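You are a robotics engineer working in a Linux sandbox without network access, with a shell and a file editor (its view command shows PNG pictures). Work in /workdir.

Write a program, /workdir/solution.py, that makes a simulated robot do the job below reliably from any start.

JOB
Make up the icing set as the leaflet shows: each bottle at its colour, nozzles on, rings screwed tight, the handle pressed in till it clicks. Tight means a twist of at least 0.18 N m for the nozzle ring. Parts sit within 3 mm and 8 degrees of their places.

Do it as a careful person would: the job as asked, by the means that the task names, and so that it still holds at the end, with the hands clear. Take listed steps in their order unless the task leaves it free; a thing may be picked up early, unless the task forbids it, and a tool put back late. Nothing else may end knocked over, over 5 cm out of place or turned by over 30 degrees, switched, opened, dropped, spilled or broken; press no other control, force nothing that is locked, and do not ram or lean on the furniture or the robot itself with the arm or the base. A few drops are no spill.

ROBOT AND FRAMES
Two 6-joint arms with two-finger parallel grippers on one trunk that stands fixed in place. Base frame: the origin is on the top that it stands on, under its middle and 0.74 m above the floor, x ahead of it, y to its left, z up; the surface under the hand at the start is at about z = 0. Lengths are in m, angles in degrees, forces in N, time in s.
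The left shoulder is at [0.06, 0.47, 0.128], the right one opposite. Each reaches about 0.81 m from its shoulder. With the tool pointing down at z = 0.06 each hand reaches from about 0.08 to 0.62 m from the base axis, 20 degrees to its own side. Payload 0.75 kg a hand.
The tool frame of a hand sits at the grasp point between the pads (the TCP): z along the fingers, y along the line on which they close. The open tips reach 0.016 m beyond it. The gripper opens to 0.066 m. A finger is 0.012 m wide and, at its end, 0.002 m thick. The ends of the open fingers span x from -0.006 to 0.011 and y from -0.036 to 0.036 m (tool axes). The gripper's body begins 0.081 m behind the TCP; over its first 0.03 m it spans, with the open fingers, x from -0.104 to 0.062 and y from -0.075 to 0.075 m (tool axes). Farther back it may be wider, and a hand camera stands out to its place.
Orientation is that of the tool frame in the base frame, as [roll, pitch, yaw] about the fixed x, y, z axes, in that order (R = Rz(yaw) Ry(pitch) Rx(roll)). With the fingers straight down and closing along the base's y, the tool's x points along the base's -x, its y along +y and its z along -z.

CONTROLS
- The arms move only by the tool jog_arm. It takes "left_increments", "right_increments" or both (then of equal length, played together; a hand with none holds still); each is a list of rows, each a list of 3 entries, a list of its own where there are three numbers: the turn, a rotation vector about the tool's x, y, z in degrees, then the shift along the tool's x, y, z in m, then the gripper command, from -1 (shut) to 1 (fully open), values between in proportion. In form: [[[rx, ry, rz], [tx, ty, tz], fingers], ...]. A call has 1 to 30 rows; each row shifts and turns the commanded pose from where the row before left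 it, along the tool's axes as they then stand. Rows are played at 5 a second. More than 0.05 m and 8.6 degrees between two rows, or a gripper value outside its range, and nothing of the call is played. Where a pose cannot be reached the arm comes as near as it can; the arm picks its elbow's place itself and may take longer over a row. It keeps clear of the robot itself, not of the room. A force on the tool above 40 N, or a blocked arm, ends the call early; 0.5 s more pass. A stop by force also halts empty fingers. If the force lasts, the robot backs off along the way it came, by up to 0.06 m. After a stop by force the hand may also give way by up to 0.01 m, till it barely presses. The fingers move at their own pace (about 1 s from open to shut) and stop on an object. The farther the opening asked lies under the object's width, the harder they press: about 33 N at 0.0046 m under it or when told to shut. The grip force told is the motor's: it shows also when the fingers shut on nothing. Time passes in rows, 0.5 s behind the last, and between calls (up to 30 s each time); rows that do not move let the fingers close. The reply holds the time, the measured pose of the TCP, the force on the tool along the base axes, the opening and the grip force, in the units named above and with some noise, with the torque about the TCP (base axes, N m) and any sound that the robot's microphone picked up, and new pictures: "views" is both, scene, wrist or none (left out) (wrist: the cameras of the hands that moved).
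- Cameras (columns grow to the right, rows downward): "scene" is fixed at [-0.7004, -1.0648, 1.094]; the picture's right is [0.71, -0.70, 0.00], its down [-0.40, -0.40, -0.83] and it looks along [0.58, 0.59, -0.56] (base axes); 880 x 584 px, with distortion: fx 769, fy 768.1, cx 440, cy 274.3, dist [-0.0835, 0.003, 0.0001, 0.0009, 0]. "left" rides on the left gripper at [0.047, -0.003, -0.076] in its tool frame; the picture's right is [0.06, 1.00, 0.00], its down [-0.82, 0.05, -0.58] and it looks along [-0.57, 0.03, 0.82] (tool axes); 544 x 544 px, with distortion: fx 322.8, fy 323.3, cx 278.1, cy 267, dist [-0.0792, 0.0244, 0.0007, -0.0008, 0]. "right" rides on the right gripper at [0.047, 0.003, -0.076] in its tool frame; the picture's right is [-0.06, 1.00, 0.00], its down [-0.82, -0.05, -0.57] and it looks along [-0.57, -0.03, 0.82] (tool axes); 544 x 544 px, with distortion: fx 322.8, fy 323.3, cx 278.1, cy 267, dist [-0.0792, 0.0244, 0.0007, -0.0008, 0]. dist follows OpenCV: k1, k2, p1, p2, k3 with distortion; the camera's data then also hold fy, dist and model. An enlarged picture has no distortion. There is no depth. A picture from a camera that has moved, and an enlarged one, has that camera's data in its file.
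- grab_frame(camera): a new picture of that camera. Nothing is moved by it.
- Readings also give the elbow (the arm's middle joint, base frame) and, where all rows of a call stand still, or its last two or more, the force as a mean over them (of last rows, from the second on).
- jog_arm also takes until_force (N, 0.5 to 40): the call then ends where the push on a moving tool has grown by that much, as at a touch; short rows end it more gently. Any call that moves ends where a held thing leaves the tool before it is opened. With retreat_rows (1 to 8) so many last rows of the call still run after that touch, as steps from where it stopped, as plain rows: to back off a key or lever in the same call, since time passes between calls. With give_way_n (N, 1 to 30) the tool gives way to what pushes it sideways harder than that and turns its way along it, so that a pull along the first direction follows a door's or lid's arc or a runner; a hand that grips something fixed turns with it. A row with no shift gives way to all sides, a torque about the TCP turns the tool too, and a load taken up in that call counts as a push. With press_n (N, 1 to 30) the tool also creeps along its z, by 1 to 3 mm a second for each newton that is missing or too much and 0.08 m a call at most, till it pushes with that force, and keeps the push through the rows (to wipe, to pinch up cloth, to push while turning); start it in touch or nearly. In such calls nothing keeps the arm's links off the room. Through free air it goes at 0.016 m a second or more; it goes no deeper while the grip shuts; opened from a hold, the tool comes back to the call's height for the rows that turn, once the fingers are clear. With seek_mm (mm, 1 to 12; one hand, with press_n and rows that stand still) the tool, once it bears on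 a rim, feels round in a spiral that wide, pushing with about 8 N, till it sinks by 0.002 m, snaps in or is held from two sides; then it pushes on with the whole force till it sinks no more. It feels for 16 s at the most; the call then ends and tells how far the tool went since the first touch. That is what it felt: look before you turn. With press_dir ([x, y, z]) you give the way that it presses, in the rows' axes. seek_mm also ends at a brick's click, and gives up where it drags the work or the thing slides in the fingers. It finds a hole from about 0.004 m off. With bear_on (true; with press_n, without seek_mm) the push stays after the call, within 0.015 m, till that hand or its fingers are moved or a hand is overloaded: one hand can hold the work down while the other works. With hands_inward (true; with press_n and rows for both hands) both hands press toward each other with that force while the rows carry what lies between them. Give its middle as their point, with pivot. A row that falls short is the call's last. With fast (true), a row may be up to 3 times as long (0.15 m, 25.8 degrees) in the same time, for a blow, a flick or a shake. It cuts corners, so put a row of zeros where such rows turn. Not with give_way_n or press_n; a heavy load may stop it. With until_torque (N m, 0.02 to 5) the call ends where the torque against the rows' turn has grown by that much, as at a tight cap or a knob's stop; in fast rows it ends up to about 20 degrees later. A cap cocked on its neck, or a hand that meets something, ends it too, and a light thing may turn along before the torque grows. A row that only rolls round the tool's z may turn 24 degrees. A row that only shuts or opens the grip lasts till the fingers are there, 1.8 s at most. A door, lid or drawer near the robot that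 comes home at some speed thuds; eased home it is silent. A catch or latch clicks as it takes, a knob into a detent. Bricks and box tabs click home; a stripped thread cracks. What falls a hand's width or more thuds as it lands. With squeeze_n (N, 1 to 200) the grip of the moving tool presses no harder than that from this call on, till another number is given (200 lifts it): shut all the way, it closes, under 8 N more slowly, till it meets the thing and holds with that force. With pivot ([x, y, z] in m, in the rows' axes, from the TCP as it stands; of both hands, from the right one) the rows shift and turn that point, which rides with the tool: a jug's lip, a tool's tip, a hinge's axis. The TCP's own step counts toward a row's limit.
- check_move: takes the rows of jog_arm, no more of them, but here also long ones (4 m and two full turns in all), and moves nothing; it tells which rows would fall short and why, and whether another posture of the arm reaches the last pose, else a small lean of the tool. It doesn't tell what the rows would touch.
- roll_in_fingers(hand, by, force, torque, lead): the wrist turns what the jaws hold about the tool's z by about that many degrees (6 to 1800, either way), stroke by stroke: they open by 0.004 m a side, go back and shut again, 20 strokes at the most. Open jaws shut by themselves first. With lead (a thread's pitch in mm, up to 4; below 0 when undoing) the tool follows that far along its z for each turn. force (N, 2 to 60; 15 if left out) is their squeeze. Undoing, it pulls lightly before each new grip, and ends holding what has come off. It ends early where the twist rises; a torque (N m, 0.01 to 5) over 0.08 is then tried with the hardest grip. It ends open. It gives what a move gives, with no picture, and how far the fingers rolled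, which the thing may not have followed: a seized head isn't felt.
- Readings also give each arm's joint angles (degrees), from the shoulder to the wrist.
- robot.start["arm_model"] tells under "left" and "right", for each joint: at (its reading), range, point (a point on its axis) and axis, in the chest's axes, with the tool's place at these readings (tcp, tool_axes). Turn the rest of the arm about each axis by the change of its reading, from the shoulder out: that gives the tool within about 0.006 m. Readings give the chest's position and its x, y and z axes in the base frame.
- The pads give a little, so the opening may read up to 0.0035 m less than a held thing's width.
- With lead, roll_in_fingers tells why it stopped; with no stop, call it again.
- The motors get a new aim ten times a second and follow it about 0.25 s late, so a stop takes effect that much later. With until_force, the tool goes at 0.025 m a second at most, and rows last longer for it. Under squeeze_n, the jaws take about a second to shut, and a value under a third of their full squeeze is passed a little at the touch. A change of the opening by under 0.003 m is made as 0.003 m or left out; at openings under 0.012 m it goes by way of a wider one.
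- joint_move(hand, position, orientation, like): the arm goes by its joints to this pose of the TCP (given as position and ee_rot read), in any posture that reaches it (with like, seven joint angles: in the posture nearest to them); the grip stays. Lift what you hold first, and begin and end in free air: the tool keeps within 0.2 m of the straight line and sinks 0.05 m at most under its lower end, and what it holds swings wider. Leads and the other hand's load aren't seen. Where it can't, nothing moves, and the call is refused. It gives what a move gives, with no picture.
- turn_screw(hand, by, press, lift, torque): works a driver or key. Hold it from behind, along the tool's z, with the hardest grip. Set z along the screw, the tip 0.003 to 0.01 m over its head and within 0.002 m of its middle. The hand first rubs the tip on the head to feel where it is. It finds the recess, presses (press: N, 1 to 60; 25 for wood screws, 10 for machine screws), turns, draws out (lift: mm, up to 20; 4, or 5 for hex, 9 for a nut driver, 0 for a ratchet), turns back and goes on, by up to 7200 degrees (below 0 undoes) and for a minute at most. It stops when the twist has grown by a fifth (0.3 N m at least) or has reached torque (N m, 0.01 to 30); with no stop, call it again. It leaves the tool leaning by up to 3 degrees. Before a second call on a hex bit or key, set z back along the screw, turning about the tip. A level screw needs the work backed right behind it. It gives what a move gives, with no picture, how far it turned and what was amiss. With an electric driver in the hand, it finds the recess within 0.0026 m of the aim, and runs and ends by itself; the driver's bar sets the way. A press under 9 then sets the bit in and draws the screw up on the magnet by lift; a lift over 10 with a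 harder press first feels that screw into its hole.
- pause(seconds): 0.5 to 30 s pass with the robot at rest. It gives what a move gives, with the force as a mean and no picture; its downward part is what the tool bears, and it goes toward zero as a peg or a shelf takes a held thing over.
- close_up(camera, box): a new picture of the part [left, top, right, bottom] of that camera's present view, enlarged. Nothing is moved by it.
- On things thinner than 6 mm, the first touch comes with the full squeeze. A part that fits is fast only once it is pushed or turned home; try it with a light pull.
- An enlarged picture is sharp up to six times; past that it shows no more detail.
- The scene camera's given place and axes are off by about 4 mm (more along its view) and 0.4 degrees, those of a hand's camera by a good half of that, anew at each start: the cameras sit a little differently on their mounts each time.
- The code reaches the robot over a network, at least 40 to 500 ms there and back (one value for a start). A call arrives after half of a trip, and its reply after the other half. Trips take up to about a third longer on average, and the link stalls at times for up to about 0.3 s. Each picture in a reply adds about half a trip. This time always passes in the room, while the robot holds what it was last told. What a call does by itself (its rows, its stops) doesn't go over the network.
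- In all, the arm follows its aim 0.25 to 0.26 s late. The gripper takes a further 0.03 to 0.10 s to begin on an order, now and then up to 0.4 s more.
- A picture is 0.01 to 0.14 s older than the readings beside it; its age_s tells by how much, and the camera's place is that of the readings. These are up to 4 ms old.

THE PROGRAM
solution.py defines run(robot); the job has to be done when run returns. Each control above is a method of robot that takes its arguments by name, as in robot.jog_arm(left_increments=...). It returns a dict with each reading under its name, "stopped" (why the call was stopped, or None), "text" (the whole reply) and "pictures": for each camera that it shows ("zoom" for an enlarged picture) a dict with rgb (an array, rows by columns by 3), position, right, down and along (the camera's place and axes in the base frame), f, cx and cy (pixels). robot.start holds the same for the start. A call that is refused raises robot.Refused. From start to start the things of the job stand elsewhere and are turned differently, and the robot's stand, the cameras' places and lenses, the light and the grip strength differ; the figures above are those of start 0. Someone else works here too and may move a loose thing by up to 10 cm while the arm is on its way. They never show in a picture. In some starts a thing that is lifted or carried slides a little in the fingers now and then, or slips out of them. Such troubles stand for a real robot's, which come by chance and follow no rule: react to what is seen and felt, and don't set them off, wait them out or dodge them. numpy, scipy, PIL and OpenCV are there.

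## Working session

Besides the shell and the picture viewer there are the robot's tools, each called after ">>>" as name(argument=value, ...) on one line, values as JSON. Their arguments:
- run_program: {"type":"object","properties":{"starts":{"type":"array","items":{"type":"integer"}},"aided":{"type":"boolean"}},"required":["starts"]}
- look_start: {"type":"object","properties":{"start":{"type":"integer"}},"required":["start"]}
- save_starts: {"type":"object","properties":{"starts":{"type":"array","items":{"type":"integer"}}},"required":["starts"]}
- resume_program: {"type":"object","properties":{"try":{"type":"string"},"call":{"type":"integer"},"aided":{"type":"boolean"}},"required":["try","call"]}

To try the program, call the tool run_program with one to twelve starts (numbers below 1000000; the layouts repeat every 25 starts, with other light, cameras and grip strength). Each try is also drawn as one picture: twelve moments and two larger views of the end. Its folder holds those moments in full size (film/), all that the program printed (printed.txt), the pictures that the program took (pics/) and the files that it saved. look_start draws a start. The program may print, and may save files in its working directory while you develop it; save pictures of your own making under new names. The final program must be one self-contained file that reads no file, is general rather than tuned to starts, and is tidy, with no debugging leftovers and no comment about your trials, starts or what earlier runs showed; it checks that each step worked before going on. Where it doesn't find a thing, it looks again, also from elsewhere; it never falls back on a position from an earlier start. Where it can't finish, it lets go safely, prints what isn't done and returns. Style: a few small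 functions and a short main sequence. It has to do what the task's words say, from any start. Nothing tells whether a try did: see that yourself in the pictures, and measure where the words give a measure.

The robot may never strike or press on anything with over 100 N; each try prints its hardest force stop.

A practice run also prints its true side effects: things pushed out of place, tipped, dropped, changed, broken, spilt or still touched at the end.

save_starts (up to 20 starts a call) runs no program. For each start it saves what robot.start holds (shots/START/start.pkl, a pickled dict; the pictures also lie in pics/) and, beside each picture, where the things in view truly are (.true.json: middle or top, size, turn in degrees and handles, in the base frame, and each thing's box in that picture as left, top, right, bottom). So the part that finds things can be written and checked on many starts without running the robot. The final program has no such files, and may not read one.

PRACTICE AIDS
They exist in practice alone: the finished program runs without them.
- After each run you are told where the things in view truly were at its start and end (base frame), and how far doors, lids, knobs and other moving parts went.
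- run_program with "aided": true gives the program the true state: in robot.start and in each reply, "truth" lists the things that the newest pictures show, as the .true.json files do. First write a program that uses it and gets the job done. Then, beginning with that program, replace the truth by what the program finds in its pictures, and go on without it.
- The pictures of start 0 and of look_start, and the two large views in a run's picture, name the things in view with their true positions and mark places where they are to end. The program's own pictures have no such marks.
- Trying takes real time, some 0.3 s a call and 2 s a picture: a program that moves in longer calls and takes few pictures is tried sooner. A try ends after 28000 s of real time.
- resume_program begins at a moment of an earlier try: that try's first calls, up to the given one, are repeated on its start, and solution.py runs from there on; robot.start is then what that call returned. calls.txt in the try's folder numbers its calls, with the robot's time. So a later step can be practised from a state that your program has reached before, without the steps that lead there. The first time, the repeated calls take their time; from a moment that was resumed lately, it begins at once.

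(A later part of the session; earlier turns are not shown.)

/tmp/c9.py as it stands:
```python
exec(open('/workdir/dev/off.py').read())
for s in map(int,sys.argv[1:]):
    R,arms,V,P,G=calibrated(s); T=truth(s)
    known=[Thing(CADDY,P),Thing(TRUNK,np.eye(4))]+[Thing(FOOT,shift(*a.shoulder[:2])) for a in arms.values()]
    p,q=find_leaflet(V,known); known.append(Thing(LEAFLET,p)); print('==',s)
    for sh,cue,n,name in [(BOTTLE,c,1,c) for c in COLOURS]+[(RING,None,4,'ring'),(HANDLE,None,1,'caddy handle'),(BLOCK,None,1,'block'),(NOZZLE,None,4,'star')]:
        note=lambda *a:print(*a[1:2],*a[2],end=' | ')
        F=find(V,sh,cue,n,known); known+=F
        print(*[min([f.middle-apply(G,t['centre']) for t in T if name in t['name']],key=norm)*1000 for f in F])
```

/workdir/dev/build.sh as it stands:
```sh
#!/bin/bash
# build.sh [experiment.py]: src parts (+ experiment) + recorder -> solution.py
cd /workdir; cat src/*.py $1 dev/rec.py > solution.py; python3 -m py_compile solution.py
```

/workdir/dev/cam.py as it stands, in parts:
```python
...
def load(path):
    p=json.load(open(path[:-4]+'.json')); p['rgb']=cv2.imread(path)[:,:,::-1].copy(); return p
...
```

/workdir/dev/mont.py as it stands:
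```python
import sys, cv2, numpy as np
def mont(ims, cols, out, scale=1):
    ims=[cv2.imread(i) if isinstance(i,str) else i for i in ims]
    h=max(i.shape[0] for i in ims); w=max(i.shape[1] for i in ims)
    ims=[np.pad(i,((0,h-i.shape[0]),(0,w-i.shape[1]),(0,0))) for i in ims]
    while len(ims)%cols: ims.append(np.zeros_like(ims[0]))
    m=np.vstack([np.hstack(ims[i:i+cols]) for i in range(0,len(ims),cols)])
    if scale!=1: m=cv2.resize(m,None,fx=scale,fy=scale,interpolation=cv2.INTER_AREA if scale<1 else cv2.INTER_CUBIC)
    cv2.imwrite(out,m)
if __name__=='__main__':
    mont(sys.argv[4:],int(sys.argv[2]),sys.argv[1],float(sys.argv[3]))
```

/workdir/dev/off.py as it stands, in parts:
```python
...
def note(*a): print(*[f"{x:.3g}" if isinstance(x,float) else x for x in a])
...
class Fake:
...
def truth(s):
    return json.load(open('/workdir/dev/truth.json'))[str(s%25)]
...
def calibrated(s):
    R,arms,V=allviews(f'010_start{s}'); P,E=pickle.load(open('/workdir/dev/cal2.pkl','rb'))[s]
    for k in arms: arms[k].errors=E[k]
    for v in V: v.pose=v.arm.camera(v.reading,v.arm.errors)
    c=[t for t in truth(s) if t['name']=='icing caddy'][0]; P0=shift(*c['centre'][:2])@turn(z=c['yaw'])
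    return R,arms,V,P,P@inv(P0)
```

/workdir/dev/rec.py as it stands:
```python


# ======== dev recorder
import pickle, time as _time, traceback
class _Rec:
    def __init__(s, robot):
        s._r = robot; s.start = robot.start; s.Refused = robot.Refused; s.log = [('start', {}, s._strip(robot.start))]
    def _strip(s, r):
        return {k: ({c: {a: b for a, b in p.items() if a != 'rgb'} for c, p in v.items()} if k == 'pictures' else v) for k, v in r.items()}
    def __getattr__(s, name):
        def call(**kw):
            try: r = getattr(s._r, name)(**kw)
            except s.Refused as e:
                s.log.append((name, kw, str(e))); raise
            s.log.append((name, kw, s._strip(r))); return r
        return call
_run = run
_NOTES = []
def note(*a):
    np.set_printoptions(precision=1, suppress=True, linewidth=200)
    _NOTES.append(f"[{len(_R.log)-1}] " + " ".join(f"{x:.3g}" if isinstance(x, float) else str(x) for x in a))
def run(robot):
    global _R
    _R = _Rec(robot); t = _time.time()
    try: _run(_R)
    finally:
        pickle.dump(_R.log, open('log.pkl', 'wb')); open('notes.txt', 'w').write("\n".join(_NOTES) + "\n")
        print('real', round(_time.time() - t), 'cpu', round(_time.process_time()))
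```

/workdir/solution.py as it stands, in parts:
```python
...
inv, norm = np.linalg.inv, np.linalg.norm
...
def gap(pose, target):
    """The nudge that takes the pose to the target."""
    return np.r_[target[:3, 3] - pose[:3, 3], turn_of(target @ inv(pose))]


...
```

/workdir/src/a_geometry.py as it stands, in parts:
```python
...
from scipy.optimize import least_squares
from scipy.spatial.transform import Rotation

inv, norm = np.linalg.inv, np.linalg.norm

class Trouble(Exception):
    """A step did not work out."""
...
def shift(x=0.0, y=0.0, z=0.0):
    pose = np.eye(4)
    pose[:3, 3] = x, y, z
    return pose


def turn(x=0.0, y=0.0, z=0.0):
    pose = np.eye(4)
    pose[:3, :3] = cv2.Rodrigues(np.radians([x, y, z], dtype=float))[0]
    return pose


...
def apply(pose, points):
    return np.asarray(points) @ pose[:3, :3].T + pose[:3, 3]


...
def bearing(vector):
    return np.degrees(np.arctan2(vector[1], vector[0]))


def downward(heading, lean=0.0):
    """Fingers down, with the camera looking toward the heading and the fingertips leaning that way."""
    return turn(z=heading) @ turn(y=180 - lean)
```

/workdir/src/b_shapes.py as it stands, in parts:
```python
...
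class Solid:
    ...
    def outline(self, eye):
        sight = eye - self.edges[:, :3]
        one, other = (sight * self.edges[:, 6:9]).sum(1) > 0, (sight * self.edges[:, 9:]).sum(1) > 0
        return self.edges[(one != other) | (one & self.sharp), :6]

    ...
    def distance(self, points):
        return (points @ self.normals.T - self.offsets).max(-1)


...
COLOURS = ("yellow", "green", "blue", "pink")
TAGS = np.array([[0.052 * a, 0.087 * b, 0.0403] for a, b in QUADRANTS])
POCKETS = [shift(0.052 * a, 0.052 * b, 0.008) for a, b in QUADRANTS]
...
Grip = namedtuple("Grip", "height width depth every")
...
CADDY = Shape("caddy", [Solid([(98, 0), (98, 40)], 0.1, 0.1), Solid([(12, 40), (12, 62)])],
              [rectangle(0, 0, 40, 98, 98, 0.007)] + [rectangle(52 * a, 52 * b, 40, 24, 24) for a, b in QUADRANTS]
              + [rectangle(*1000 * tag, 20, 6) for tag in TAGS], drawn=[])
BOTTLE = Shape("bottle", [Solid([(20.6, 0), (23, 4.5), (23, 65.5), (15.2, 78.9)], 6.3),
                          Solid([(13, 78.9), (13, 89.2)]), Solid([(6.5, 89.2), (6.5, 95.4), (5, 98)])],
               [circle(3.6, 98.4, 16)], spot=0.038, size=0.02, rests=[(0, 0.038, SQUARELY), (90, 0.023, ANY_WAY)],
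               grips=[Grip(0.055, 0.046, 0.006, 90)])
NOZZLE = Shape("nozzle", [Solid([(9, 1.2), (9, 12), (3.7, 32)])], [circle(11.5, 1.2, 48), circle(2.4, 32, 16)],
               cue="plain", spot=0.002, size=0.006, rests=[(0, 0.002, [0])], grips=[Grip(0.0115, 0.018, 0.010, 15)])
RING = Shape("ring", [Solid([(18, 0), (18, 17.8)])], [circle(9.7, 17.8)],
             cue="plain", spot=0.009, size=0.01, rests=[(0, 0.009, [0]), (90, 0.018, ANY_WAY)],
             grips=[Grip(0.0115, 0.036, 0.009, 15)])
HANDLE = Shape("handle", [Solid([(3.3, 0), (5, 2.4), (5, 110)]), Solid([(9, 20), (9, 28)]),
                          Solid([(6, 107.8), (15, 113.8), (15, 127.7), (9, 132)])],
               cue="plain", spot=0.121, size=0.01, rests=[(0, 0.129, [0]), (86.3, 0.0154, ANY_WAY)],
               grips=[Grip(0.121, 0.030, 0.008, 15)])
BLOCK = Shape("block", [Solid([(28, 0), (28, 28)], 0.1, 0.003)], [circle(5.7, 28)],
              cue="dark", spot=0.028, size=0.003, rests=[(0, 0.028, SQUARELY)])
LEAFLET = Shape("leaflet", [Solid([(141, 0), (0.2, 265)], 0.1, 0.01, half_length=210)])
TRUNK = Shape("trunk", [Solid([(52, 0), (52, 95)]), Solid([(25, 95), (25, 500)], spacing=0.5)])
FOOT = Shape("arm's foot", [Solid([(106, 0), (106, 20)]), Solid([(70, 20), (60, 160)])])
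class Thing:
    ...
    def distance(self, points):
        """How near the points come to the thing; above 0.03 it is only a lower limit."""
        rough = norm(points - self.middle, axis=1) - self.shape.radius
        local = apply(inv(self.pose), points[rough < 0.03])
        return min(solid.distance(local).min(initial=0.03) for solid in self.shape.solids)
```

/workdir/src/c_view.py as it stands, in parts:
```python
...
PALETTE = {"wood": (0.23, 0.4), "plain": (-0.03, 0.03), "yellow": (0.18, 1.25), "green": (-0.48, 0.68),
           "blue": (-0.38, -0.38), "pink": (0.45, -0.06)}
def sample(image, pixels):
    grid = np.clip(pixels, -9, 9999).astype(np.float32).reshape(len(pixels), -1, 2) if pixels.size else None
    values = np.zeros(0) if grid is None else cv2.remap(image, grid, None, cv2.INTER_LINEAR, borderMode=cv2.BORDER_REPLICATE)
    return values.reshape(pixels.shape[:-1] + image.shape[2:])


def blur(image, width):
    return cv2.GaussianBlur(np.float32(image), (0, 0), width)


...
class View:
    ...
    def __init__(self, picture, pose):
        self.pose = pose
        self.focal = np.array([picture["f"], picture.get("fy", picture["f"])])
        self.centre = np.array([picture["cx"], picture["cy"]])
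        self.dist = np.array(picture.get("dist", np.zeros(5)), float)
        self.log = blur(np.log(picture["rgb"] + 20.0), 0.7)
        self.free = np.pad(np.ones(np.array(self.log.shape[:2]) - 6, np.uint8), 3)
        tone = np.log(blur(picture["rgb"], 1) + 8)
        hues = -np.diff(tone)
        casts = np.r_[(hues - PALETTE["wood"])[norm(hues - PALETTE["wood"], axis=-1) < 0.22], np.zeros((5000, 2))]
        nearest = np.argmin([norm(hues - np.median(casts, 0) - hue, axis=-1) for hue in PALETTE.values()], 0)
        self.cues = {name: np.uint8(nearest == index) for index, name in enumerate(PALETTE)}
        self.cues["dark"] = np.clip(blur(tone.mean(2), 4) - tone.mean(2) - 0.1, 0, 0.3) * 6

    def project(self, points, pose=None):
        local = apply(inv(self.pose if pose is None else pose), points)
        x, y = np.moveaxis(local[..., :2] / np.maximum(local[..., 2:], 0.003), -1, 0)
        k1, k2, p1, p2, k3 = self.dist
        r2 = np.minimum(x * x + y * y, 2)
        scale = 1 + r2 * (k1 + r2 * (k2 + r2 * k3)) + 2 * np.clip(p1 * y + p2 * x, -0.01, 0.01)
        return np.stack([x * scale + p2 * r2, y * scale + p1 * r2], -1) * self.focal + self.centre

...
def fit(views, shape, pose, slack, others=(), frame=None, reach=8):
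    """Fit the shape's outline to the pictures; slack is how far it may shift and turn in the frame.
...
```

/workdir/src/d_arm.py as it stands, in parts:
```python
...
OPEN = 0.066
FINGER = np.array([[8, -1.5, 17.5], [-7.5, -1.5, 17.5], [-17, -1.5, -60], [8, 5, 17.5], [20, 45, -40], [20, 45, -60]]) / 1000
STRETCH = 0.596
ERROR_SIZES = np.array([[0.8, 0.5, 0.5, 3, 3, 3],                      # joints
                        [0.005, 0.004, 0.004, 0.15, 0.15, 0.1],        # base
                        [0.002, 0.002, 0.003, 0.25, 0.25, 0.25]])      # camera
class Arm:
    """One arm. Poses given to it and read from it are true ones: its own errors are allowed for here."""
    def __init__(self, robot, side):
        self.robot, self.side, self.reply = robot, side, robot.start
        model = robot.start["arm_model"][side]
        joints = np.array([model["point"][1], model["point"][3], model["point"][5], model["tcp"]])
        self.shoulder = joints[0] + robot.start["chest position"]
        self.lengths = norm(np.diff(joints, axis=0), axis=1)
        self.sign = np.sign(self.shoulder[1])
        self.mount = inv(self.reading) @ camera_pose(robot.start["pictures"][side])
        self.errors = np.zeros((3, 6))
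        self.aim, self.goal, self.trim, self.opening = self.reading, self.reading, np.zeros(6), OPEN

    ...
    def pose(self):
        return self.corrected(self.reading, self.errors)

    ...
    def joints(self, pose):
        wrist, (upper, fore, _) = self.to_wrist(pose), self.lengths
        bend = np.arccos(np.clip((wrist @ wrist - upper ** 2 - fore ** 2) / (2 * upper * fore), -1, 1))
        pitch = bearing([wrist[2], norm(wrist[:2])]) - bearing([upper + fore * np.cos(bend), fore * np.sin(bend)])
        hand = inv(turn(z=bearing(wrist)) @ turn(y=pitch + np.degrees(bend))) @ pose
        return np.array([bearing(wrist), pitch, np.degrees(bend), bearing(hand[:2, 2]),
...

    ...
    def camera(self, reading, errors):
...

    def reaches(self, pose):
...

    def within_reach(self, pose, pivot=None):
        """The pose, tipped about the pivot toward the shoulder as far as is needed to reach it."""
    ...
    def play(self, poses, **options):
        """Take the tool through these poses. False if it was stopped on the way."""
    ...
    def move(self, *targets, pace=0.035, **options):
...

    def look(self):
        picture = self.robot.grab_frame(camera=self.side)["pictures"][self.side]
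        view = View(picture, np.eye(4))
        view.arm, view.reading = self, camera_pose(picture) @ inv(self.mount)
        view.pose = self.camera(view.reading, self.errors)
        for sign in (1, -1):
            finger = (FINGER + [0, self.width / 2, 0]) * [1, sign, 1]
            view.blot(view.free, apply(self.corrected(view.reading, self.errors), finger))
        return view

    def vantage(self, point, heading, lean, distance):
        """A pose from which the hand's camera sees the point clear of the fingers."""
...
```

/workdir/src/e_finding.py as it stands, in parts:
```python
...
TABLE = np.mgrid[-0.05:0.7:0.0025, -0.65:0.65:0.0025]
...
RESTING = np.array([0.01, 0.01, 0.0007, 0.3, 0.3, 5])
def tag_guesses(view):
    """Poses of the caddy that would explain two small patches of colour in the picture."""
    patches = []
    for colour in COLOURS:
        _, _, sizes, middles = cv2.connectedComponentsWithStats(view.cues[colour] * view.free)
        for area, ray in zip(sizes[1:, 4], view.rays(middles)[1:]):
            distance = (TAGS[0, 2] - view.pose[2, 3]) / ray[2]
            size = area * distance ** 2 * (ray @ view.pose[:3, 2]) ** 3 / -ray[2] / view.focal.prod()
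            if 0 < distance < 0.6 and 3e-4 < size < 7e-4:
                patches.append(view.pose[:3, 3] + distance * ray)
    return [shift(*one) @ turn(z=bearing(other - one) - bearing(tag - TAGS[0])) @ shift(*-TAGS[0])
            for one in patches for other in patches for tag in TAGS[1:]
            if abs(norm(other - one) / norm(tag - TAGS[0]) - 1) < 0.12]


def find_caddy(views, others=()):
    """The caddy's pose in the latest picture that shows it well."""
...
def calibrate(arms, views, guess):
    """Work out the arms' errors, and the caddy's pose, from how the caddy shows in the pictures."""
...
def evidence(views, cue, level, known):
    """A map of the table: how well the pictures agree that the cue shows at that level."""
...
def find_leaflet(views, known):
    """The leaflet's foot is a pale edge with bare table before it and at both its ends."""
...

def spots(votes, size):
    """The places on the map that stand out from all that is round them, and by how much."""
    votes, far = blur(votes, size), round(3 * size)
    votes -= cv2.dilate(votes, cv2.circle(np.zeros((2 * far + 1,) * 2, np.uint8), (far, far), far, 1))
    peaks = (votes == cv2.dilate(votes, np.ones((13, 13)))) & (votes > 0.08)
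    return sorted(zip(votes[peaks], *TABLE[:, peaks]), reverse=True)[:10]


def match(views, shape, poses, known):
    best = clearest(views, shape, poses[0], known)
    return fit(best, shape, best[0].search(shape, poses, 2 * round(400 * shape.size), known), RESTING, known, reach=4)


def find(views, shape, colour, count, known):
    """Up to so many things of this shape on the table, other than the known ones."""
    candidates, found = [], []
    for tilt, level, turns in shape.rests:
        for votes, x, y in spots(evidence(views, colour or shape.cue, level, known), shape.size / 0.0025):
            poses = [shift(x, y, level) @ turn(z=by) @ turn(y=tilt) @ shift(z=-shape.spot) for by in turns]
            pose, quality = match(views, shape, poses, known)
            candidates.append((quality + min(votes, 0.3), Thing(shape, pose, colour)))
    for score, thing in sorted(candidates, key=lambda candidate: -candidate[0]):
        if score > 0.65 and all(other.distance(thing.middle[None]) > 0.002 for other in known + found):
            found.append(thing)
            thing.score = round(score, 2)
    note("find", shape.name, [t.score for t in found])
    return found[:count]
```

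```bash
cd /workdir && python3 - <<'EOF'
s=open('src/c_view.py').read()
s=s.replace('''        nearest = np.argmin([norm(hues - np.median(casts, 0) - hue, axis=-1) for hue in PALETTE.values()], 0)
        self.cues = {name: np.uint8(nearest == index) for index, name in enumerate(PALETTE)}
        self.cues["dark"] = np.clip(blur(tone.mean(2), 4) - tone.mean(2) - 0.1, 0, 0.3) * 6
''','''        unlike = np.float32([norm(hues - np.median(casts, 0) - hue, axis=-1) for hue in PALETTE.values()])
        self.cues = dict(zip(PALETTE, softmax(-(unlike / 0.24) ** 2, axis=0)))
        self.cues["dark"] = np.clip(4 * cv2.morphologyEx(tone.mean(2), cv2.MORPH_BLACKHAT, np.ones((11, 11))) - 0.4, 0, 1)
''')
open('src/c_view.py','w').write(s)
s=open('src/a_geometry.py').read()
s=s.replace('import Rotation\n','import Rotation\nfrom scipy.special import softmax\n')
open('src/a_geometry.py','w').write(s)
s=open('src/e_finding.py').read()
s=s.replace('view.cues[colour] * view.free','(view.cues[colour] > 0.5) * view.free')
open('src/e_finding.py','w').write(s)
EOF
cat > /tmp/c11.py <<'EOF'
exec(open('/workdir/dev/off.py').read())
ims=[]
for s in (0,11,21,17,1,3):
    R,arms,V,P,G=calibrated(s); T=truth(s)
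    known=[Thing(CADDY,P),Thing(TRUNK,np.eye(4))]+[Thing(FOOT,shift(*a.shoulder[:2])) for a in arms.values()]+[Thing(BOTTLE,G@shift(*t['centre'][:2])@turn(z=t['yaw'])) for t in T if 'bottle' in t['name']]
    A=evidence(V,'plain',.002,known); B=evidence(V,'dark',.032,known)
    for t in T:
        if 'star' in t['name']:
            p=apply(G,t['centre']); c=((p[1]+.65)/.0025,(p[0]+.05)/.0025)
            for M in (A,B): ims.append(cv2.cvtColor(np.uint8(cv2.resize(cv2.getRectSubPix(M,(25,25),c),None,fx=6,fy=6,interpolation=0)*255),8))
            f=lambda M,z:max([v for v,x,y in spots(M,z) if norm(p[:2]-[x,y])<.012]+[0])
            print(s,'%.2f %.2f q %.2f'%(f(A,2.4),f(B,1),match(V,NOZZLE,[shift(*p[:2])],known)[1]),end=' | ')
    print()
mont(ims,8,'/tmp/m.png')
EOF
python3 /tmp/c11.py
```

```text
0 0.10 0.29 q 0.74 | 0 0.00 0.00 q 0.78 | 0 0.16 0.25 q 0.80 | 0 0.13 0.38 q 0.82 | 
11 0.08 0.00 q 0.59 | 11 0.10 0.00 q 0.65 | 11 0.21 0.25 q 0.69 | 11 0.10 0.21 q 0.65 | 
21 0.00 0.18 q 0.69 | 21 0.09 0.00 q 0.73 | 21 0.11 0.22 q 0.75 | 21 0.00 0.00 q 0.61 | 
17 0.15 0.25 q 0.60 | 17 0.13 0.20 q 0.62 | 17 0.24 0.00 q 0.67 | 17 0.16 0.00 q 0.52 | 
1 0.00 0.00 q 0.62 | 1 0.18 0.18 q 0.58 | 1 0.22 0.23 q 0.60 | 1 0.20 0.21 q 0.61 | 
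3 0.11 0.00 q 0.62 | 3 0.00 0.24 q 0.71 | 3 0.10 0.20 q 0.62 | 3 0.13 0.00 q 0.66 | 
```

View /tmp/m.png

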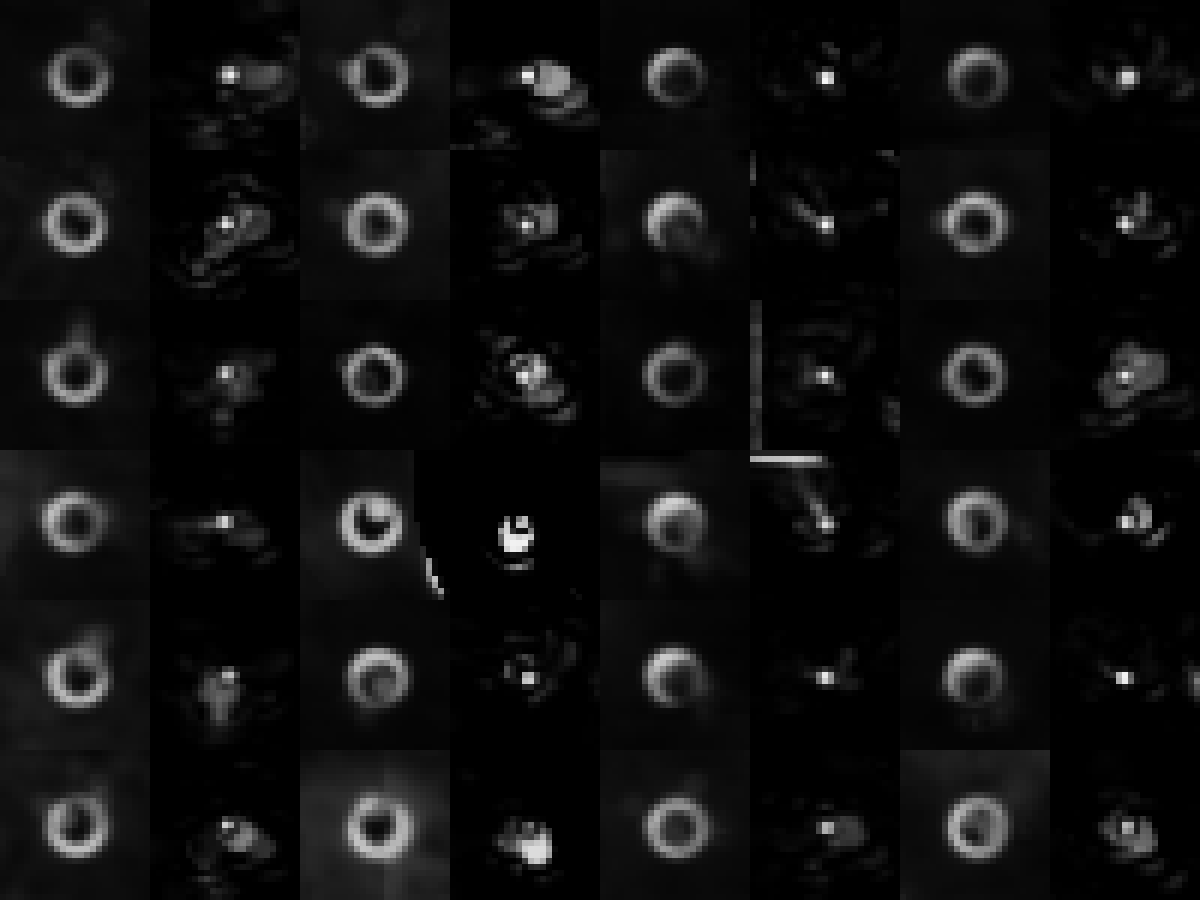

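```bash
cd /workdir && python3 - <<'EOF'
s=open('src/e_finding.py').read()
a=s.index('def spots'); b=s.index('def match')
s=s[:a]+'''def spots(votes, radius):
    """The places on the map where a circle of that radius stands out from all round it, and by how much."""
    inner, outer = (np.uint8(abs(norm(np.mgrid[-24:25, -24:25], axis=0) - r) < 0.5) for r in (radius, 2.5 * radius))
    votes = cv2.filter2D(votes, -1, inner / inner.sum()) - cv2.dilate(blur(votes, radius / 2), outer)
    peaks = (votes == cv2.dilate(votes, np.ones((13, 13)))) & (votes > 0.15)
    return sorted(zip(votes[peaks], *TABLE[:, peaks]), reverse=True)[:10]


'''+s[b:]
s=s.replace('min(votes, 0.3)','min(votes, 0.45)').replace('score > 0.65','score > 0.7')
open('src/e_finding.py','w').write(s)
s=open('src/b_shapes.py').read()
s=s.replace('size=0.006','size=0.0098').replace('size=0.02,','size=0.022,').replace('spot=0.009, size=0.01,','spot=0.009, size=0.014,').replace('spot=0.121, size=0.01,','spot=0.121, size=0.012,').replace('size=0.003','size=0.004')
open('src/b_shapes.py','w').write(s)
s=open('src/c_view.py').read()
s=s.replace('''np.clip(4 * cv2.morphologyEx(tone.mean(2), cv2.MORPH_BLACKHAT, np.ones((11, 11))) - 0.4, 0, 1)''','''np.clip(3 * (blur(tone.mean(2), 8) - tone.mean(2)) - 0.3, 0, 1)''')
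open('src/c_view.py','w').write(s)
EOF
sed -i 's/\*1000 for f in F\])/*1000 for f in F]) if 0 else print(*["%.0f"%(1000*min([norm(f.middle-apply(G,t["centre"])) for t in T if name in t["name"]])) for f in F])/; s/^        print(\*\[min/        print(*[min/' /tmp/c9.py
(python3 /tmp/c9.py 1 3 0 > /tmp/o1 & python3 /tmp/c9.py 11 17 21 > /tmp/o2; wait; cat /tmp/o1 /tmp/o2 | tr '\n' ';' | sed 's/==/\n==/g')
```

```text
== 1;bottle 1.25 | 2;bottle 1.17 | 3;bottle 1.27 | 2;bottle 1.3 | 2;ring 1.38 1.36 1.3 1.26 | 1 1 2 2;handle 0.89 0.8 | 3;block 1.29 | 3;nozzle 1.08 1.04 0.98 0.93 | 1 2 1 1;
== 3;bottle 1.24 | 1;bottle 1.2 | 2;bottle 1.3 | 2;bottle 1.29 | 2;ring 1.34 1.32 1.29 1.24 0.81 0.72 | 1 1 1 2;handle 1.23 0.8 | 3;block | ;nozzle 1.15 1.07 1.07 1.03 | 3 1 2 2;
== 0;bottle 1.33 0.94 | 1;bottle 1.3 | 2;bottle 1.24 | 3;bottle 1.29 | 2;ring 1.37 1.33 1.28 1.27 0.73 | 1 1 1 1;handle 1.07 0.84 0.75 | 2;block 1.38 | 1;nozzle 1.19 1.16 1.12 1.12 | 2 1 1 2;
== 11;bottle 1.24 | 2;bottle 1.21 0.99 | 2;bottle 1.26 | 1;bottle 1.31 | 2;ring 1.36 1.3 1.29 1.28 0.95 0.83 | 0 1 1 1;handle 1.27 0.93 | 1;block | ;nozzle 1.11 1.1 1.05 1.03 | 1 1 0 1;
== 17;bottle 1.22 | 3;bottle 1.19 | 2;bottle 1.22 | 1;bottle 1.26 0.85 | 2;ring 1.24 1.18 1.14 1.11 | 1 1 2 1;handle 1.01 0.76 | 3;block 1.36 | 2;nozzle 1.07 1.05 1.0 0.95 | 1 1 1 2;
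== 21;bottle 1.28 0.91 | 1;bottle 1.23 | 2;bottle 1.32 | 2;bottle 1.3 | 3;ring 1.38 1.35 1.34 1.28 0.74 0.73 | 2 139 98 1;handle 1.28 0.8 0.77 0.76 | 0;block 1.37 | 1;nozzle 1.18 1.14 1.09 1.07 | 1 1 1 1;
```

```bash
cd /workdir && cat > src/f_planning.py <<'EOF'
# ---------------------------------------------------------------- choosing grasps and paths

def loft(front, back, spacing):
    """Points on a body that runs between two rectangles (z, x from, x to, y from, y to), in millimetres."""
    points = []
    for z, x0, x1, y0, y1 in np.linspace(front, back, (front[0] - back[0]) // spacing + 2):
        xs, ys = (np.linspace(a, b, int((b - a) / spacing) + 2) for a, b in ((x0, x1), (y0, y1)))
        points += [(x, y, z) for x in xs for y in ys if z == front[0] or x in (x0, x1) or y in (y0, y1)]
    return np.array(points) / 1000


FINGER_BODY = np.r_[loft((16, -6, 7, 0, 2), (-48, -27, 27, 0, 26), 8), loft((-48, -27, 27, 0, 26), (-73, -22, 22, 0, 26), 14)]
HAND_BODY = np.r_[loft((-70, -25, 25, -80, 80), (-106, -33, 33, -80, 80), 15),
                  loft((-68, 38, 66, -14, 14), (-98, 38, 66, -14, 14), 11),
                  loft((-92, -112, -60, -30, 30), (-145, -112, -30, -30, 30), 18),
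                  loft((-106, -40, 35, -35, 35), (-235, -50, 50, -50, 50), 25)]
LEANS = (0, 10, -10, 20, -20, 30, -30, 40, -40, 50, -50, 60, 70)
AMPLE = 0.01


def room(arm, pose, opening, things):
    """How much room the hand has in that pose."""
    if not arm.reaches(pose):
        return -1
    finger = FINGER_BODY + [0, opening / 2, 0]
    points = apply(pose, np.r_[finger, finger * [1, -1, 1], HAND_BODY])
    return min([points[:, 2].min() + 0.006] + [thing.distance(points) for thing in things])


def best_hold(arm, pose, grip, lean, things):
    """The roomiest way to hold a part in that pose, as (room, the tool's pose in the part's frame)."""
    best, opening = (-1, None), min(grip.width + 0.02, OPEN)
    for heading in range(0, 360, grip.every):
        hold = shift(z=grip.height) @ downward(heading, lean) @ shift(z=-grip.depth)
        tool = pose @ hold
        merit = AMPLE if abs(tool[2, 1]) < 0.1 and tool[2, 2] < -0.3 else -1
        strain = 1e-5 * abs(arm.joints(tool)[5])
        for rise in (0, 0.05, 0.025, 0.09):
            if merit - strain > best[0]:
                above = shift(z=rise) @ tool
                merit = min(merit, room(arm, arm.within_reach(above) if rise > 0.05 else above, opening, things))
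        if merit - strain > best[0]:
            best = merit - strain, hold
    return best


EOF
cat > dev/lay.py <<'EOF'
exec(open('/workdir/dev/off.py').read())
_R=Fake('010_start0'); ARMS=[Arm(_R,'left'),Arm(_R,'right')]
def layout(s):
    out=[Thing(TRUNK,np.eye(4))]+[Thing(FOOT,shift(*a.shoulder[:2])) for a in ARMS]
    for t in truth(s):
        P=shift(*t['centre'][:2])@turn(z=t['yaw']); n=t['name']
        if n=='icing caddy': out.insert(0,Thing(CADDY,P))
        elif 'bottle' in n: out.append(Thing(BOTTLE,P,n.split()[0]))
        elif 'star' in n: out.append(Thing(NOZZLE,P))
        elif 'ring' in n: out.append(Thing(RING,P))
        elif 'block' in n: out.append(Thing(BLOCK,P))
        elif 'leaflet' in n: out.append(Thing(LEAFLET,P@turn(z=90)@shift(.0445)))
        elif t['tilt']<20: out.append(Thing(HANDLE,P@shift(z=.008)))
    return out
POCK=dict(zip(('yellow','pink','blue','green'),POCKETS))
EOF
cat > /tmp/p1.py <<'EOF'
exec(open('/workdir/dev/lay.py').read())
import functools
GR={'body':Grip(.058,.046,.008,90),'neck':Grip(.0865,.026,.011,15)}
for s in range(int(sys.argv[1]),25,2):
    T=layout(s); B=[t for t in T if t.shape is BOTTLE]; rest=[t for t in T if t.shape is not BOTTLE]; t0=time.time(); row=[]
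    for gn in ('body',):
        @functools.cache
        def plan(b,done):
            th=rest+[Thing(BOTTLE,T[0].pose@POCK[o.colour]) if o in done else o for o in B if o is not b]; best=(-1,0,0,'')
            for lean in LEANS:
                for a in ARMS:
                    if best[0]>AMPLE-.001-abs(lean)*5e-5: continue
                    r=best_hold(a,b.pose,GR[gn],lean,th)[0]
                    if r-abs(lean)*5e-5>best[0]: r=min(r,best_hold(a,T[0].pose@POCK[b.colour],GR[gn],lean,th)[0]); best=max(best,(r-abs(lean)*5e-5,r,lean,a.side[0]))
            return best
        o=max(permutations(B),key=lambda o:sorted(plan(b,frozenset(o[:i]))[0] for i,b in enumerate(o)))
        row+=[gn]+['%s%s %d:%.0f'%(b.colour[0],p[3].upper(),p[2],p[1]*1000) for i,b in enumerate(o) for p in [plan(b,frozenset(o[:i]))]]
    print(s,T[0].pose[:2,3]*100,round(bearing(T[0].pose[:,0])),' | '.join(row),round(time.time()-t0))
EOF
(python3 /tmp/p1.py 0 > /tmp/o1 & python3 /tmp/p1.py 1 > /tmp/o2; wait; cat /tmp/o1 /tmp/o2 | sort -n)
```

```text
0 [33.5 -5. ] -13 body | pR 0:10 | bR 0:10 | gL 40:9 | yL 10:10 2
1 [ 34.4 -10.6] -96 body | pR 0:10 | yR 30:9 | gL 30:10 | bR 0:10 2
2 [33. -4.] -90 body | yL 30:9 | pR 10:10 | bR 0:10 | gL 20:10 3
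3 [20.8  4.5] 79 body | pR 0:10 | yL 0:10 | bR 0:10 | gL 0:10 1
4 [33.1  4. ] -86 body | pR 30:9 | yL 10:10 | bR 20:10 | gL 0:10 2
5 [36.6 -1.1] -5 body | pR 10:10 | bR 0:10 | gL 30:9 | yL 10:10 2
6 [29.3 -0.3] -5 body | pR 0:10 | yL 0:10 | bR 0:10 | gL 20:10 1
7 [35.1 -1.3] -86 body | bR 0:10 | gL 10:10 | yL 30:10 | pR 20:10 2
8 [29.5 -0.8] 165 body | pR 0:10 | yL 0:10 | bR 10:10 | gL 0:10 1
9 [25.9 -9. ] 117 body | pR 0:10 | yL 20:10 | bR 0:10 | gL 0:10 1
10 [28.2  1.5] -91 body | pR 20:10 | yL 10:10 | bR 10:10 | gL 0:10 2
11 [35.   5.6] -86 body | pR 40:9 | yL 10:10 | bR 20:10 | gL 0:10 3
12 [29.6 -3.5] -93 body | yL 30:9 | pR 10:10 | bR 0:10 | gL 10:10 2
13 [31.   7.6] -90 body | pR 40:9 | yL 0:10 | bR 20:10 | gL 0:10 3
14 [33.  6.] -90 body | pR 40:9 | yL 10:9 | bR 20:10 | gL 0:10 3
15 [32.4 -4.3] -90 body | yL 30:9 | pR 10:10 | bR 0:10 | gL 20:10 2
16 [32.6  2.5] -98 body | pR 20:10 | yL 20:9 | bR 10:10 | gL 0:10 2
17 [24.9 14.4] -90 body | pL 30:9 | yL 0:10 | bL 0:10 | gL 0:10 1
18 [29.8 11. ] -91 body | pR 40:9 | yL 0:10 | bL 20:9 | gL 0:10 3
19 [33.  6.] -90 body | pR 40:9 | yL 10:10 | bR 20:10 | gL 0:10 3
20 [23.5 12.9] 3 body | pR 30:10 | yL 0:10 | bR 0:10 | gL 0:10 2
21 [37.7  0.7] 0 body | pR 10:10 | bR 0:10 | gL 30:10 | yL 0:10 2
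22 [28.   3.4] 86 body | pR 0:10 | yL 0:10 | bR 0:10 | gL 0:10 1
23 [20.1 -1.8] -101 body | pR 0:10 | yL 10:10 | bR 0:10 | gL 0:10 1
24 [28.2 -6.7] -82 body | yL 30:10 | pR 0:10 | bR 10:10 | gL 20:10 2
```

```bash
cd /workdir && python3 - <<'EOF'
s=open('src/d_arm.py').read()
s=s.replace('''    def look(self):''','''    def settle(self, target, point=(0, 0, 0), **options):
        """Go to the target, and trim away what the soft joints leave short at that point of the tool."""
        free = self.move(target, pace=0.012, **options)
        for _ in range(5):
            miss = apply(target, point) - apply(self.pose, point)
            note("   settle", miss * 1000, gap(self.pose, target)[3:])
            if not free or norm(miss / [0.0006, 0.0006, 0.001]) < 1:
                break
            self.trim = np.clip(self.trim + gap(self.pose, target), -MOST_TRIM, MOST_TRIM)
            free = self.play([target, target], **options)
        return free

    def grip(self, opening, **options):
        self.opening = opening
        self.play([self.goal], **options)

    def look(self):''')
s=s.replace("STRETCH = 0.596\n","STRETCH = 0.596\nMOST_TRIM = np.array([0.008, 0.008, 0.012, 2, 2, 2])\n")
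open('src/d_arm.py','w').write(s)
EOF
cat >> src/f_planning.py <<'EOF'
Plan = namedtuple("Plan", "merit arm lean hold")


def plan_move(arms, part, goal, things):
    """The arm and the hold with which the part can best be taken to the goal."""
    best, grip = Plan(0, None, 0, None), part.shape.grips[0]
    for lean, arm in product(LEANS, arms):
        cost = 5e-5 * abs(lean) + 0.002 * norm(goal[:3, 3] - arm.shoulder)
        if AMPLE - cost > best.merit:
            merit, hold = best_hold(arm, part.pose, grip, lean, things)
            if merit - cost > best.merit:
                merit = min(merit, best_hold(arm, goal, grip, lean, things)[0])
            if merit - cost > best.merit:
                best = Plan(merit - cost, arm, lean, hold)
    return best


def travel(arm, target, things, load=np.zeros((0, 3))):
    """Go up, across and down to the target, as low as will keep the hand and its load clear of the things."""
    routes = []
    for height, inward in product((0, 0.1, 0.14, 0.18, 0.22, 0.26, 0.3, 0.34), (0, 0.1)):
        up, over = (arm.within_reach(shift(z=max(height - pose[2, 3], 0)) @ pose) for pose in (arm.goal, target))
        line = arm.line(up, over, 0.03)
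        via = shift(np.clip(0.28 - line[len(line) // 2][0, 3], -inward, inward)) @ line[len(line) // 2]
        route = [up, arm.within_reach(via), over, target]
        least = min(room(arm, pose, OPEN, things, load) for pose in arm.line(up, route[1], 0.02) + arm.line(route[1], over, 0.02))
        routes.append((least, route))
        if least > 0.02:
            break
    least, route = max(routes, key=lambda entry: entry[0])
    note("  travel", least, route[1][:3, 3] * 100)
    arm.trim = np.zeros(6)
    if not arm.move(*route):
        raise Trouble(f"the {arm.side} arm was stopped on its way")


EOF
python3 - <<'EOF'
s=open('/workdir/src/f_planning.py').read()
s=s.replace('''def room(arm, pose, opening, things):
    """How much room the hand has in that pose."""
    if not arm.reaches(pose):
        return -1
''','''def room(arm, pose, opening, things, load=np.zeros((0, 3))):
    """How much room the hand and its load have in that pose."""
''').replace("HAND_BODY])\n","HAND_BODY, load])\n")
s=s.replace('''                merit = min(merit, room(arm, arm.within_reach(above) if rise > 0.05 else above, opening, things))
''','''                above = arm.within_reach(above) if rise > 0.05 else above
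                merit = min(merit, room(arm, above, opening, things) if arm.reaches(above) else -1)
''')
open('/workdir/src/f_planning.py','w').write(s)
EOF
cat > src/g_bench.py <<'EOF'
# ---------------------------------------------------------------- what is on the table

TABLE_VIEWS = ((0.47, 0.16, 0, 0), (0.27, 0.12, -20, -12), (0.1, 0.14, -90, -5), (0.14, 0.3, -130, -12),
               (0.27, 0.42, 0, -12), (0.45, 0.44, 0, -5))
CADDY_VIEWS = ((0, 20, 0.33), (70, 5, 0.3), (130, -20, 0.28), (0, -10, 0.28), (-60, 10, 0.3), (-120, -25, 0.29))
STOCK = [(BOTTLE, colour, 1) for colour in COLOURS] + [(RING, None, 4), (HANDLE, None, 1), (BLOCK, None, 1), (NOZZLE, None, 4)]


class Bench:
    def __init__(self, robot):
        self.robot, self.arms = robot, [Arm(robot, side) for side in ("left", "right")]
        self.fixed = [Thing(TRUNK, np.eye(4))] + [Thing(FOOT, shift(*arm.shoulder[:2])) for arm in self.arms]
        self.caddy, self.loose, self.seated = Thing(CADDY), [], {}

    def things(self, *but):
        return [thing for thing in [self.caddy, *self.fixed, *self.loose, *self.seated] if thing not in but]

    def place_caddy(self, pose):
        self.caddy.pose = pose
        for part, seat in self.seated.items():
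            part.pose = pose @ seat

    def tour(self, stops):
        """Each arm in turn takes pictures from its stops and goes back to rest."""
        views = []
        for arm in self.arms:
            for stop in stops(arm):
                arm.move(arm.vantage(*stop))
                views.append(arm.look())
            arm.move(arm.rest)
        return views

    def table_tour(self):
        return self.tour(lambda arm: [([x, y * arm.sign, 0], heading * arm.sign, lean, 0.38) for x, y, heading, lean in TABLE_VIEWS])

    def get_bearings(self):
        self.arms[1].move(self.arms[1].rest)
        views = self.table_tour()
        guess = find_caddy(views)
        middle = apply(guess, CADDY.middle)
        views += self.tour(lambda arm: [(middle, bearing(middle - arm.shoulder) + heading * arm.sign, lean, distance)
                                        for heading, lean, distance in CADDY_VIEWS])
        self.place_caddy(calibrate(self.arms, views, guess))
        for view in views:
            view.pose = view.arm.camera(view.reading, view.arm.errors)
        tags = apply(self.caddy.pose, TAGS)
        self.pockets = {colour: POCKETS[np.argmax(sum(sample(view.cues[colour] * view.free, view.project(tags)) for view in views))]
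                        for colour in COLOURS}
        self.fixed.append(Thing(LEAFLET, find_leaflet(views, self.things())[0]))
        self.take_stock(views)

    def take_stock(self, views):
        self.loose = []
        for shape, colour, count in STOCK:
            self.loose += find(views, shape, colour, count, self.things())


EOF
cat > src/h_handling.py <<'EOF'
# ---------------------------------------------------------------- taking and placing

IN_FINGERS = np.array([0.002, 0.0005, 0.002, 0.5, 3, 0.5])


def take(bench, part, plan):
    arm, shape, grip, others = plan.arm, part.shape, part.shape.grips[0], bench.things(part)
    rise = shift(z=apply(part.pose, shape.corners)[:, 2].max() + 0.035 - (part.pose @ plan.hold)[2, 3])
    arm.opening = OPEN
    travel(arm, arm.within_reach(rise @ part.pose @ plan.hold), bench.things())
    view = arm.look()
    pose, quality = fit([view], shape, part.pose, RESTING, others)
    note(" take", part, arm.side, plan.lean, quality, gap(part.pose, pose) * MM)
    part.pose = pose
    tool = pose @ plan.hold
    arm.grip(min(grip.width + 0.02, OPEN))
    arm.move(shift(z=0.03) @ tool)
    arm.settle(tool)
    arm.grip(0, squeeze_n=SQUEEZE)
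    note(" width", arm.width * 1000, arm.reply[arm.side + "_gripper_force"], gap(arm.pose, tool) * MM)
    held = inv(arm.pose) @ pose
    held[1, 3] -= apply(held, [0, 0, grip.height])[1]
    arm.trim = np.zeros(6)
    arm.move(shift(z=0.05) @ tool, pace=0.015)
    return held


def look_in_hand(arm, part, held):
    view = arm.look()
    pose, quality = fit([view], part.shape, arm.pose @ held, IN_FINGERS, frame=arm.pose @ shift(z=0.008))
    note(" in hand", quality, gap(held, inv(arm.pose) @ pose) * MM)
    return view, inv(arm.pose) @ pose


def bring(bench, part, plan, held, seat, rise):
    arm, others, grip = plan.arm, bench.things(part), part.shape.grips[0]
    hold = best_hold(arm, bench.caddy.pose @ seat, grip, plan.lean, others)[1]
    seat = seat @ hold @ inv(plan.hold)
    travel(arm, arm.within_reach(shift(z=rise + 0.025) @ bench.caddy.pose @ seat @ inv(held)), others, apply(held, part.shape.corners[::4]))
    view, held = look_in_hand(arm, part, held)
    part.pose = arm.pose @ held
    pose, quality = fit([view], CADDY, bench.caddy.pose, RESTING / 5, bench.things(bench.caddy))
    note(" caddy", quality, len(view.outline(CADDY, pose, bench.things(bench.caddy))[0]), gap(bench.caddy.pose @ seat, pose @ seat) * MM)
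    if quality > 0.7:
        bench.place_caddy(pose)
    tool = bench.caddy.pose @ seat @ inv(held)
    arm.settle(shift(z=rise + 0.004) @ tool, held[:3, 3])
    return tool, held


def let_go(arm, part):
    arm.grip(min(part.shape.grips[0].width + 0.016, OPEN))
    arm.trim[2] = 0
    here = arm.pose
    arm.move(shift(z=0.04) @ here, arm.within_reach(shift(z=0.08) @ here), pace=0.015)


EOF
sed -i 's/^        self.errors = np.zeros((3, 6))/        self.errors, self.rest = np.zeros((3, 6)), shift(0.28, 0.47 * self.sign, 0.3) @ downward(0)/' src/d_arm.py
cat >> dev/rec.py <<'EOF'
MM = np.array([1000, 1000, 1000, 1, 1, 1]); SQUEEZE = 20
def save_state(b, name):
    names = {id(v): k for k, v in globals().items() if isinstance(v, Shape)}
    enc = lambda t: (names[id(t.shape)], t.pose, t.colour)
    pickle.dump(dict(arms=[{k: v for k, v in vars(a).items() if k not in ('robot', 'reply')} for a in b.arms], fixed=list(map(enc, b.fixed)), loose=list(map(enc, b.loose)),
        seated=[(enc(t), s) for t, s in b.seated.items()], caddy=b.caddy.pose, pockets=b.pockets), open(f'state{len(_R.log)-1}.pkl', 'wb')); note('STATE', name)
def load_state(robot, path):
    d = pickle.load(open(path, 'rb')) if isinstance(path, str) else pickle.loads(path); b = Bench.__new__(Bench); b.robot = robot; b.arms = []
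    for v in d['arms']:
        a = Arm.__new__(Arm); vars(a).update(v, robot=robot, reply=robot.start); b.arms.append(a)
    dec = lambda e: Thing(globals()[e[0]], e[1], e[2])
    b.fixed, b.loose, b.seated, b.caddy, b.pockets = list(map(dec, d['fixed'])), list(map(dec, d['loose'])), {dec(t): s for t, s in d['seated']}, Thing(CADDY, d['caddy']), d['pockets']
    return b
def true_of(word):
    for _, _, r in reversed(_R.log):
        if isinstance(r, dict) and r.get('truth'): return [(t['centre'], t['yaw'], t['tilt'], t['foot_top_z']) for t in r['truth'] if word in t['name'] and t['centre'][2] > .03]
EOF
echo "MM = np.array([1000, 1000, 1000, 1, 1, 1])" >> dev/off.py
cat > dev/x_1.py <<'EOF'
def run(robot):
    b = Bench(robot); b.get_bearings(); save_state(b, 'survey')
    def do(part, seat, rise, press):
        plan = plan_move(b.arms, part, b.caddy.pose @ seat, b.things(part)); arm = plan.arm
        for a in b.arms:
            if a is not arm and a.goal is not a.rest: travel(a, a.rest, b.things())
        held = take(b, part, plan)
        tool, held = bring(b, part, plan, held, seat, rise)
        look_in_hand(arm, part, held); note(' truth', true_of(part.colour or 'star'))
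        for dz in (0, -press):
            arm.move(shift(z=dz) @ tool, pace=0.005); note(' down', gap(arm.pose, tool) * MM, arm.reply[arm.side + '_wrist_force'], arm.reply['stopped'], arm.reply.get('sound'))
        look_in_hand(arm, part, held)
        let_go(arm, part); arm.look(); note(' truth', true_of(part.colour or 'star'))
        b.loose.remove(part); b.seated[part] = seat; b.place_caddy(b.caddy.pose)
    for _ in range(4):
        B = [t for t in b.loose if t.shape is BOTTLE]
        t = max(B, key=lambda t: plan_move(b.arms, t, b.caddy.pose @ b.pockets[t.colour], b.things(t)).lean)
        do(t, b.pockets[t.colour], .032, .005)
    robot.pause(seconds=.5); save_state(b, 'bottles')
    for p in sorted(POCKETS, key=lambda p: -norm((b.caddy.pose @ p)[:3, 3] - b.arms[0].shoulder)):
        seat = p @ shift(z=.089)
        t = max([t for t in b.loose if t.shape is NOZZLE], key=lambda t: plan_move(b.arms, t, b.caddy.pose @ seat, b.things(t)).merit)
        do(t, seat, .010, .004)
    for a in b.arms:
        if a.goal is not a.rest: travel(a, a.rest, b.things())
    save_state(b, 'nozzles')
EOF
dev/build.sh dev/x_1.py
```

```text
(no output)
```

>>> run_program(starts=[6,2], aided=true)

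```text
start 6: the program ran to its end; ended at 472 s after 265 calls; force stops 0; side effects: none; picture: runs/012_start6/film.png
truly, at the start (base frame, m): icing caddy middle [0.293, -0.003, 0.031], turned -5.0 degrees; pink icing bottle middle [0.315, -0.298, 0.049], turned 78.0 degrees; star nozzle middle [0.071, 0.078, 0.016], turned -117.0 degrees; yellow icing bottle middle [0.357, 0.176, 0.049], turned -100.0 degrees; star nozzle middle [-0.011, 0.129, 0.016], turned 105.0 degrees; blue icing bottle middle [0.372, -0.21, 0.049], turned 169.0 degrees; star nozzle middle [0.173, 0.194, 0.016], turned -144.0 degrees; green icing bottle middle [0.392, 0.317, 0.049], turned 156.0 degrees; star nozzle middle [0.272, 0.243, 0.016], turned 170.0 degrees; nozzle ring middle [0.069, -0.107, 0.009], turned 86.0 degrees; nozzle ring middle [0.253, -0.369, 0.009], turned -47.0 degrees; nozzle ring middle [0.18, -0.155, 0.009], turned -59.0 degrees; nozzle ring middle [0.101, -0.204, 0.009], turned -135.0 degrees; caddy handle middle [0.223, 0.281, 0.012], turned -103.0 degrees; handle block middle [0.23, 0.34, 0.014], turned -90.0 degrees; icing set leaflet middle [0.577, -0.106, 0.133], turned -98.0 degrees
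truly, at the end (base frame, m): icing caddy middle [0.293, -0.003, 0.031], turned -5.0 degrees; pink icing bottle middle [0.247, 0.052, 0.061], turned 85.0 degrees; star nozzle middle [0.342, -0.059, 0.119], turned -61.0 degrees; yellow icing bottle middle [0.35, 0.044, 0.061], turned 175.0 degrees; star nozzle middle [0.247, 0.052, 0.119], turned 161.0 degrees; blue icing bottle middle [0.237, -0.051, 0.061], turned 175.0 degrees; star nozzle middle [0.35, 0.044, 0.119], turned -126.0 degrees; green icing bottle middle [0.341, -0.059, 0.061], turned 85.0 degrees; star nozzle middle [0.237, -0.052, 0.119], turned 11.0 degrees; nozzle ring middle [0.069, -0.107, 0.009], turned 86.0 degrees; nozzle ring middle [0.253, -0.369, 0.009], turned -47.0 degrees; nozzle ring middle [0.18, -0.155, 0.009], turned -59.0 degrees; caddy handle middle [0.223, 0.281, 0.012], turned -103.0 degrees; handle block middle [0.23, 0.34, 0.014], turned -90.0 degrees
real 450 cpu 46

start 2: the program ran to its end; ended at 484 s after 265 calls; force stops 2, the hardest at 40 N; side effects: none; picture: runs/012_start2/film.png
truly, at the start (base frame, m): icing caddy middle [0.33, -0.04, 0.031], turned -90.0 degrees; pink icing bottle middle [0.407, -0.433, 0.049], turned -137.0 degrees; star nozzle middle [0.173, 0.085, 0.016], turned 119.0 degrees; yellow icing bottle middle [0.398, 0.147, 0.049], turned 167.0 degrees; star nozzle middle [0.063, 0.076, 0.016], turned -141.0 degrees; blue icing bottle middle [0.416, -0.205, 0.049], turned 176.0 degrees; star nozzle middle [0.288, 0.11, 0.016], turned 55.0 degrees; green icing bottle middle [0.395, 0.282, 0.049], turned -89.0 degrees; star nozzle middle [0.336, 0.211, 0.016], turned -116.0 degrees; nozzle ring middle [0.128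, -0.06, 0.009], turned -81.0 degrees; nozzle ring middle [0.158, -0.132, 0.009], turned -47.0 degrees; nozzle ring middle [0.316, -0.209, 0.009], turned -127.0 degrees; nozzle ring middle [0.226, -0.276, 0.009], turned 119.0 degrees; caddy handle middle [0.232, 0.229, 0.074], turned -91.0 degrees; handle block middle [0.232, 0.229, 0.014], turned -91.0 degrees; icing set leaflet middle [0.582, -0.127, 0.133], turned -91.0 degrees
truly, at the end (base frame, m): icing caddy middle [0.33, -0.04, 0.031], turned -90.0 degrees; pink icing bottle middle [0.383, 0.011, 0.061], turned -90.0 degrees; star nozzle middle [0.382, -0.092, 0.119], turned 90.0 degrees; yellow icing bottle middle [0.381, -0.093, 0.061], turned 90.0 degrees; star nozzle middle [0.281, -0.027, 0.047], turned -139.0 degrees; blue icing bottle middle [0.279, 0.012, 0.061], turned -90.0 degrees; star nozzle middle [0.383, 0.011, 0.119], turned 69.0 degrees; green icing bottle middle [0.277, -0.111, 0.064], turned 180.0 degrees; star nozzle middle [0.279, 0.012, 0.119], turned -135.0 degrees; nozzle ring middle [0.128, -0.06, 0.009], turned -81.0 degrees; nozzle ring middle [0.158, -0.132, 0.009], turned -47.0 degrees; nozzle ring middle [0.316, -0.209, 0.009], turned -127.0 degrees; nozzle ring middle [0.226, -0.276, 0.009], turned 119.0 degrees; caddy handle middle [0.232, 0.229, 0.074], turned -91.0 degrees; handle block middle [0.232, 0.229, 0.014], turned -91.0 degrees
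real 461 cpu 44
```

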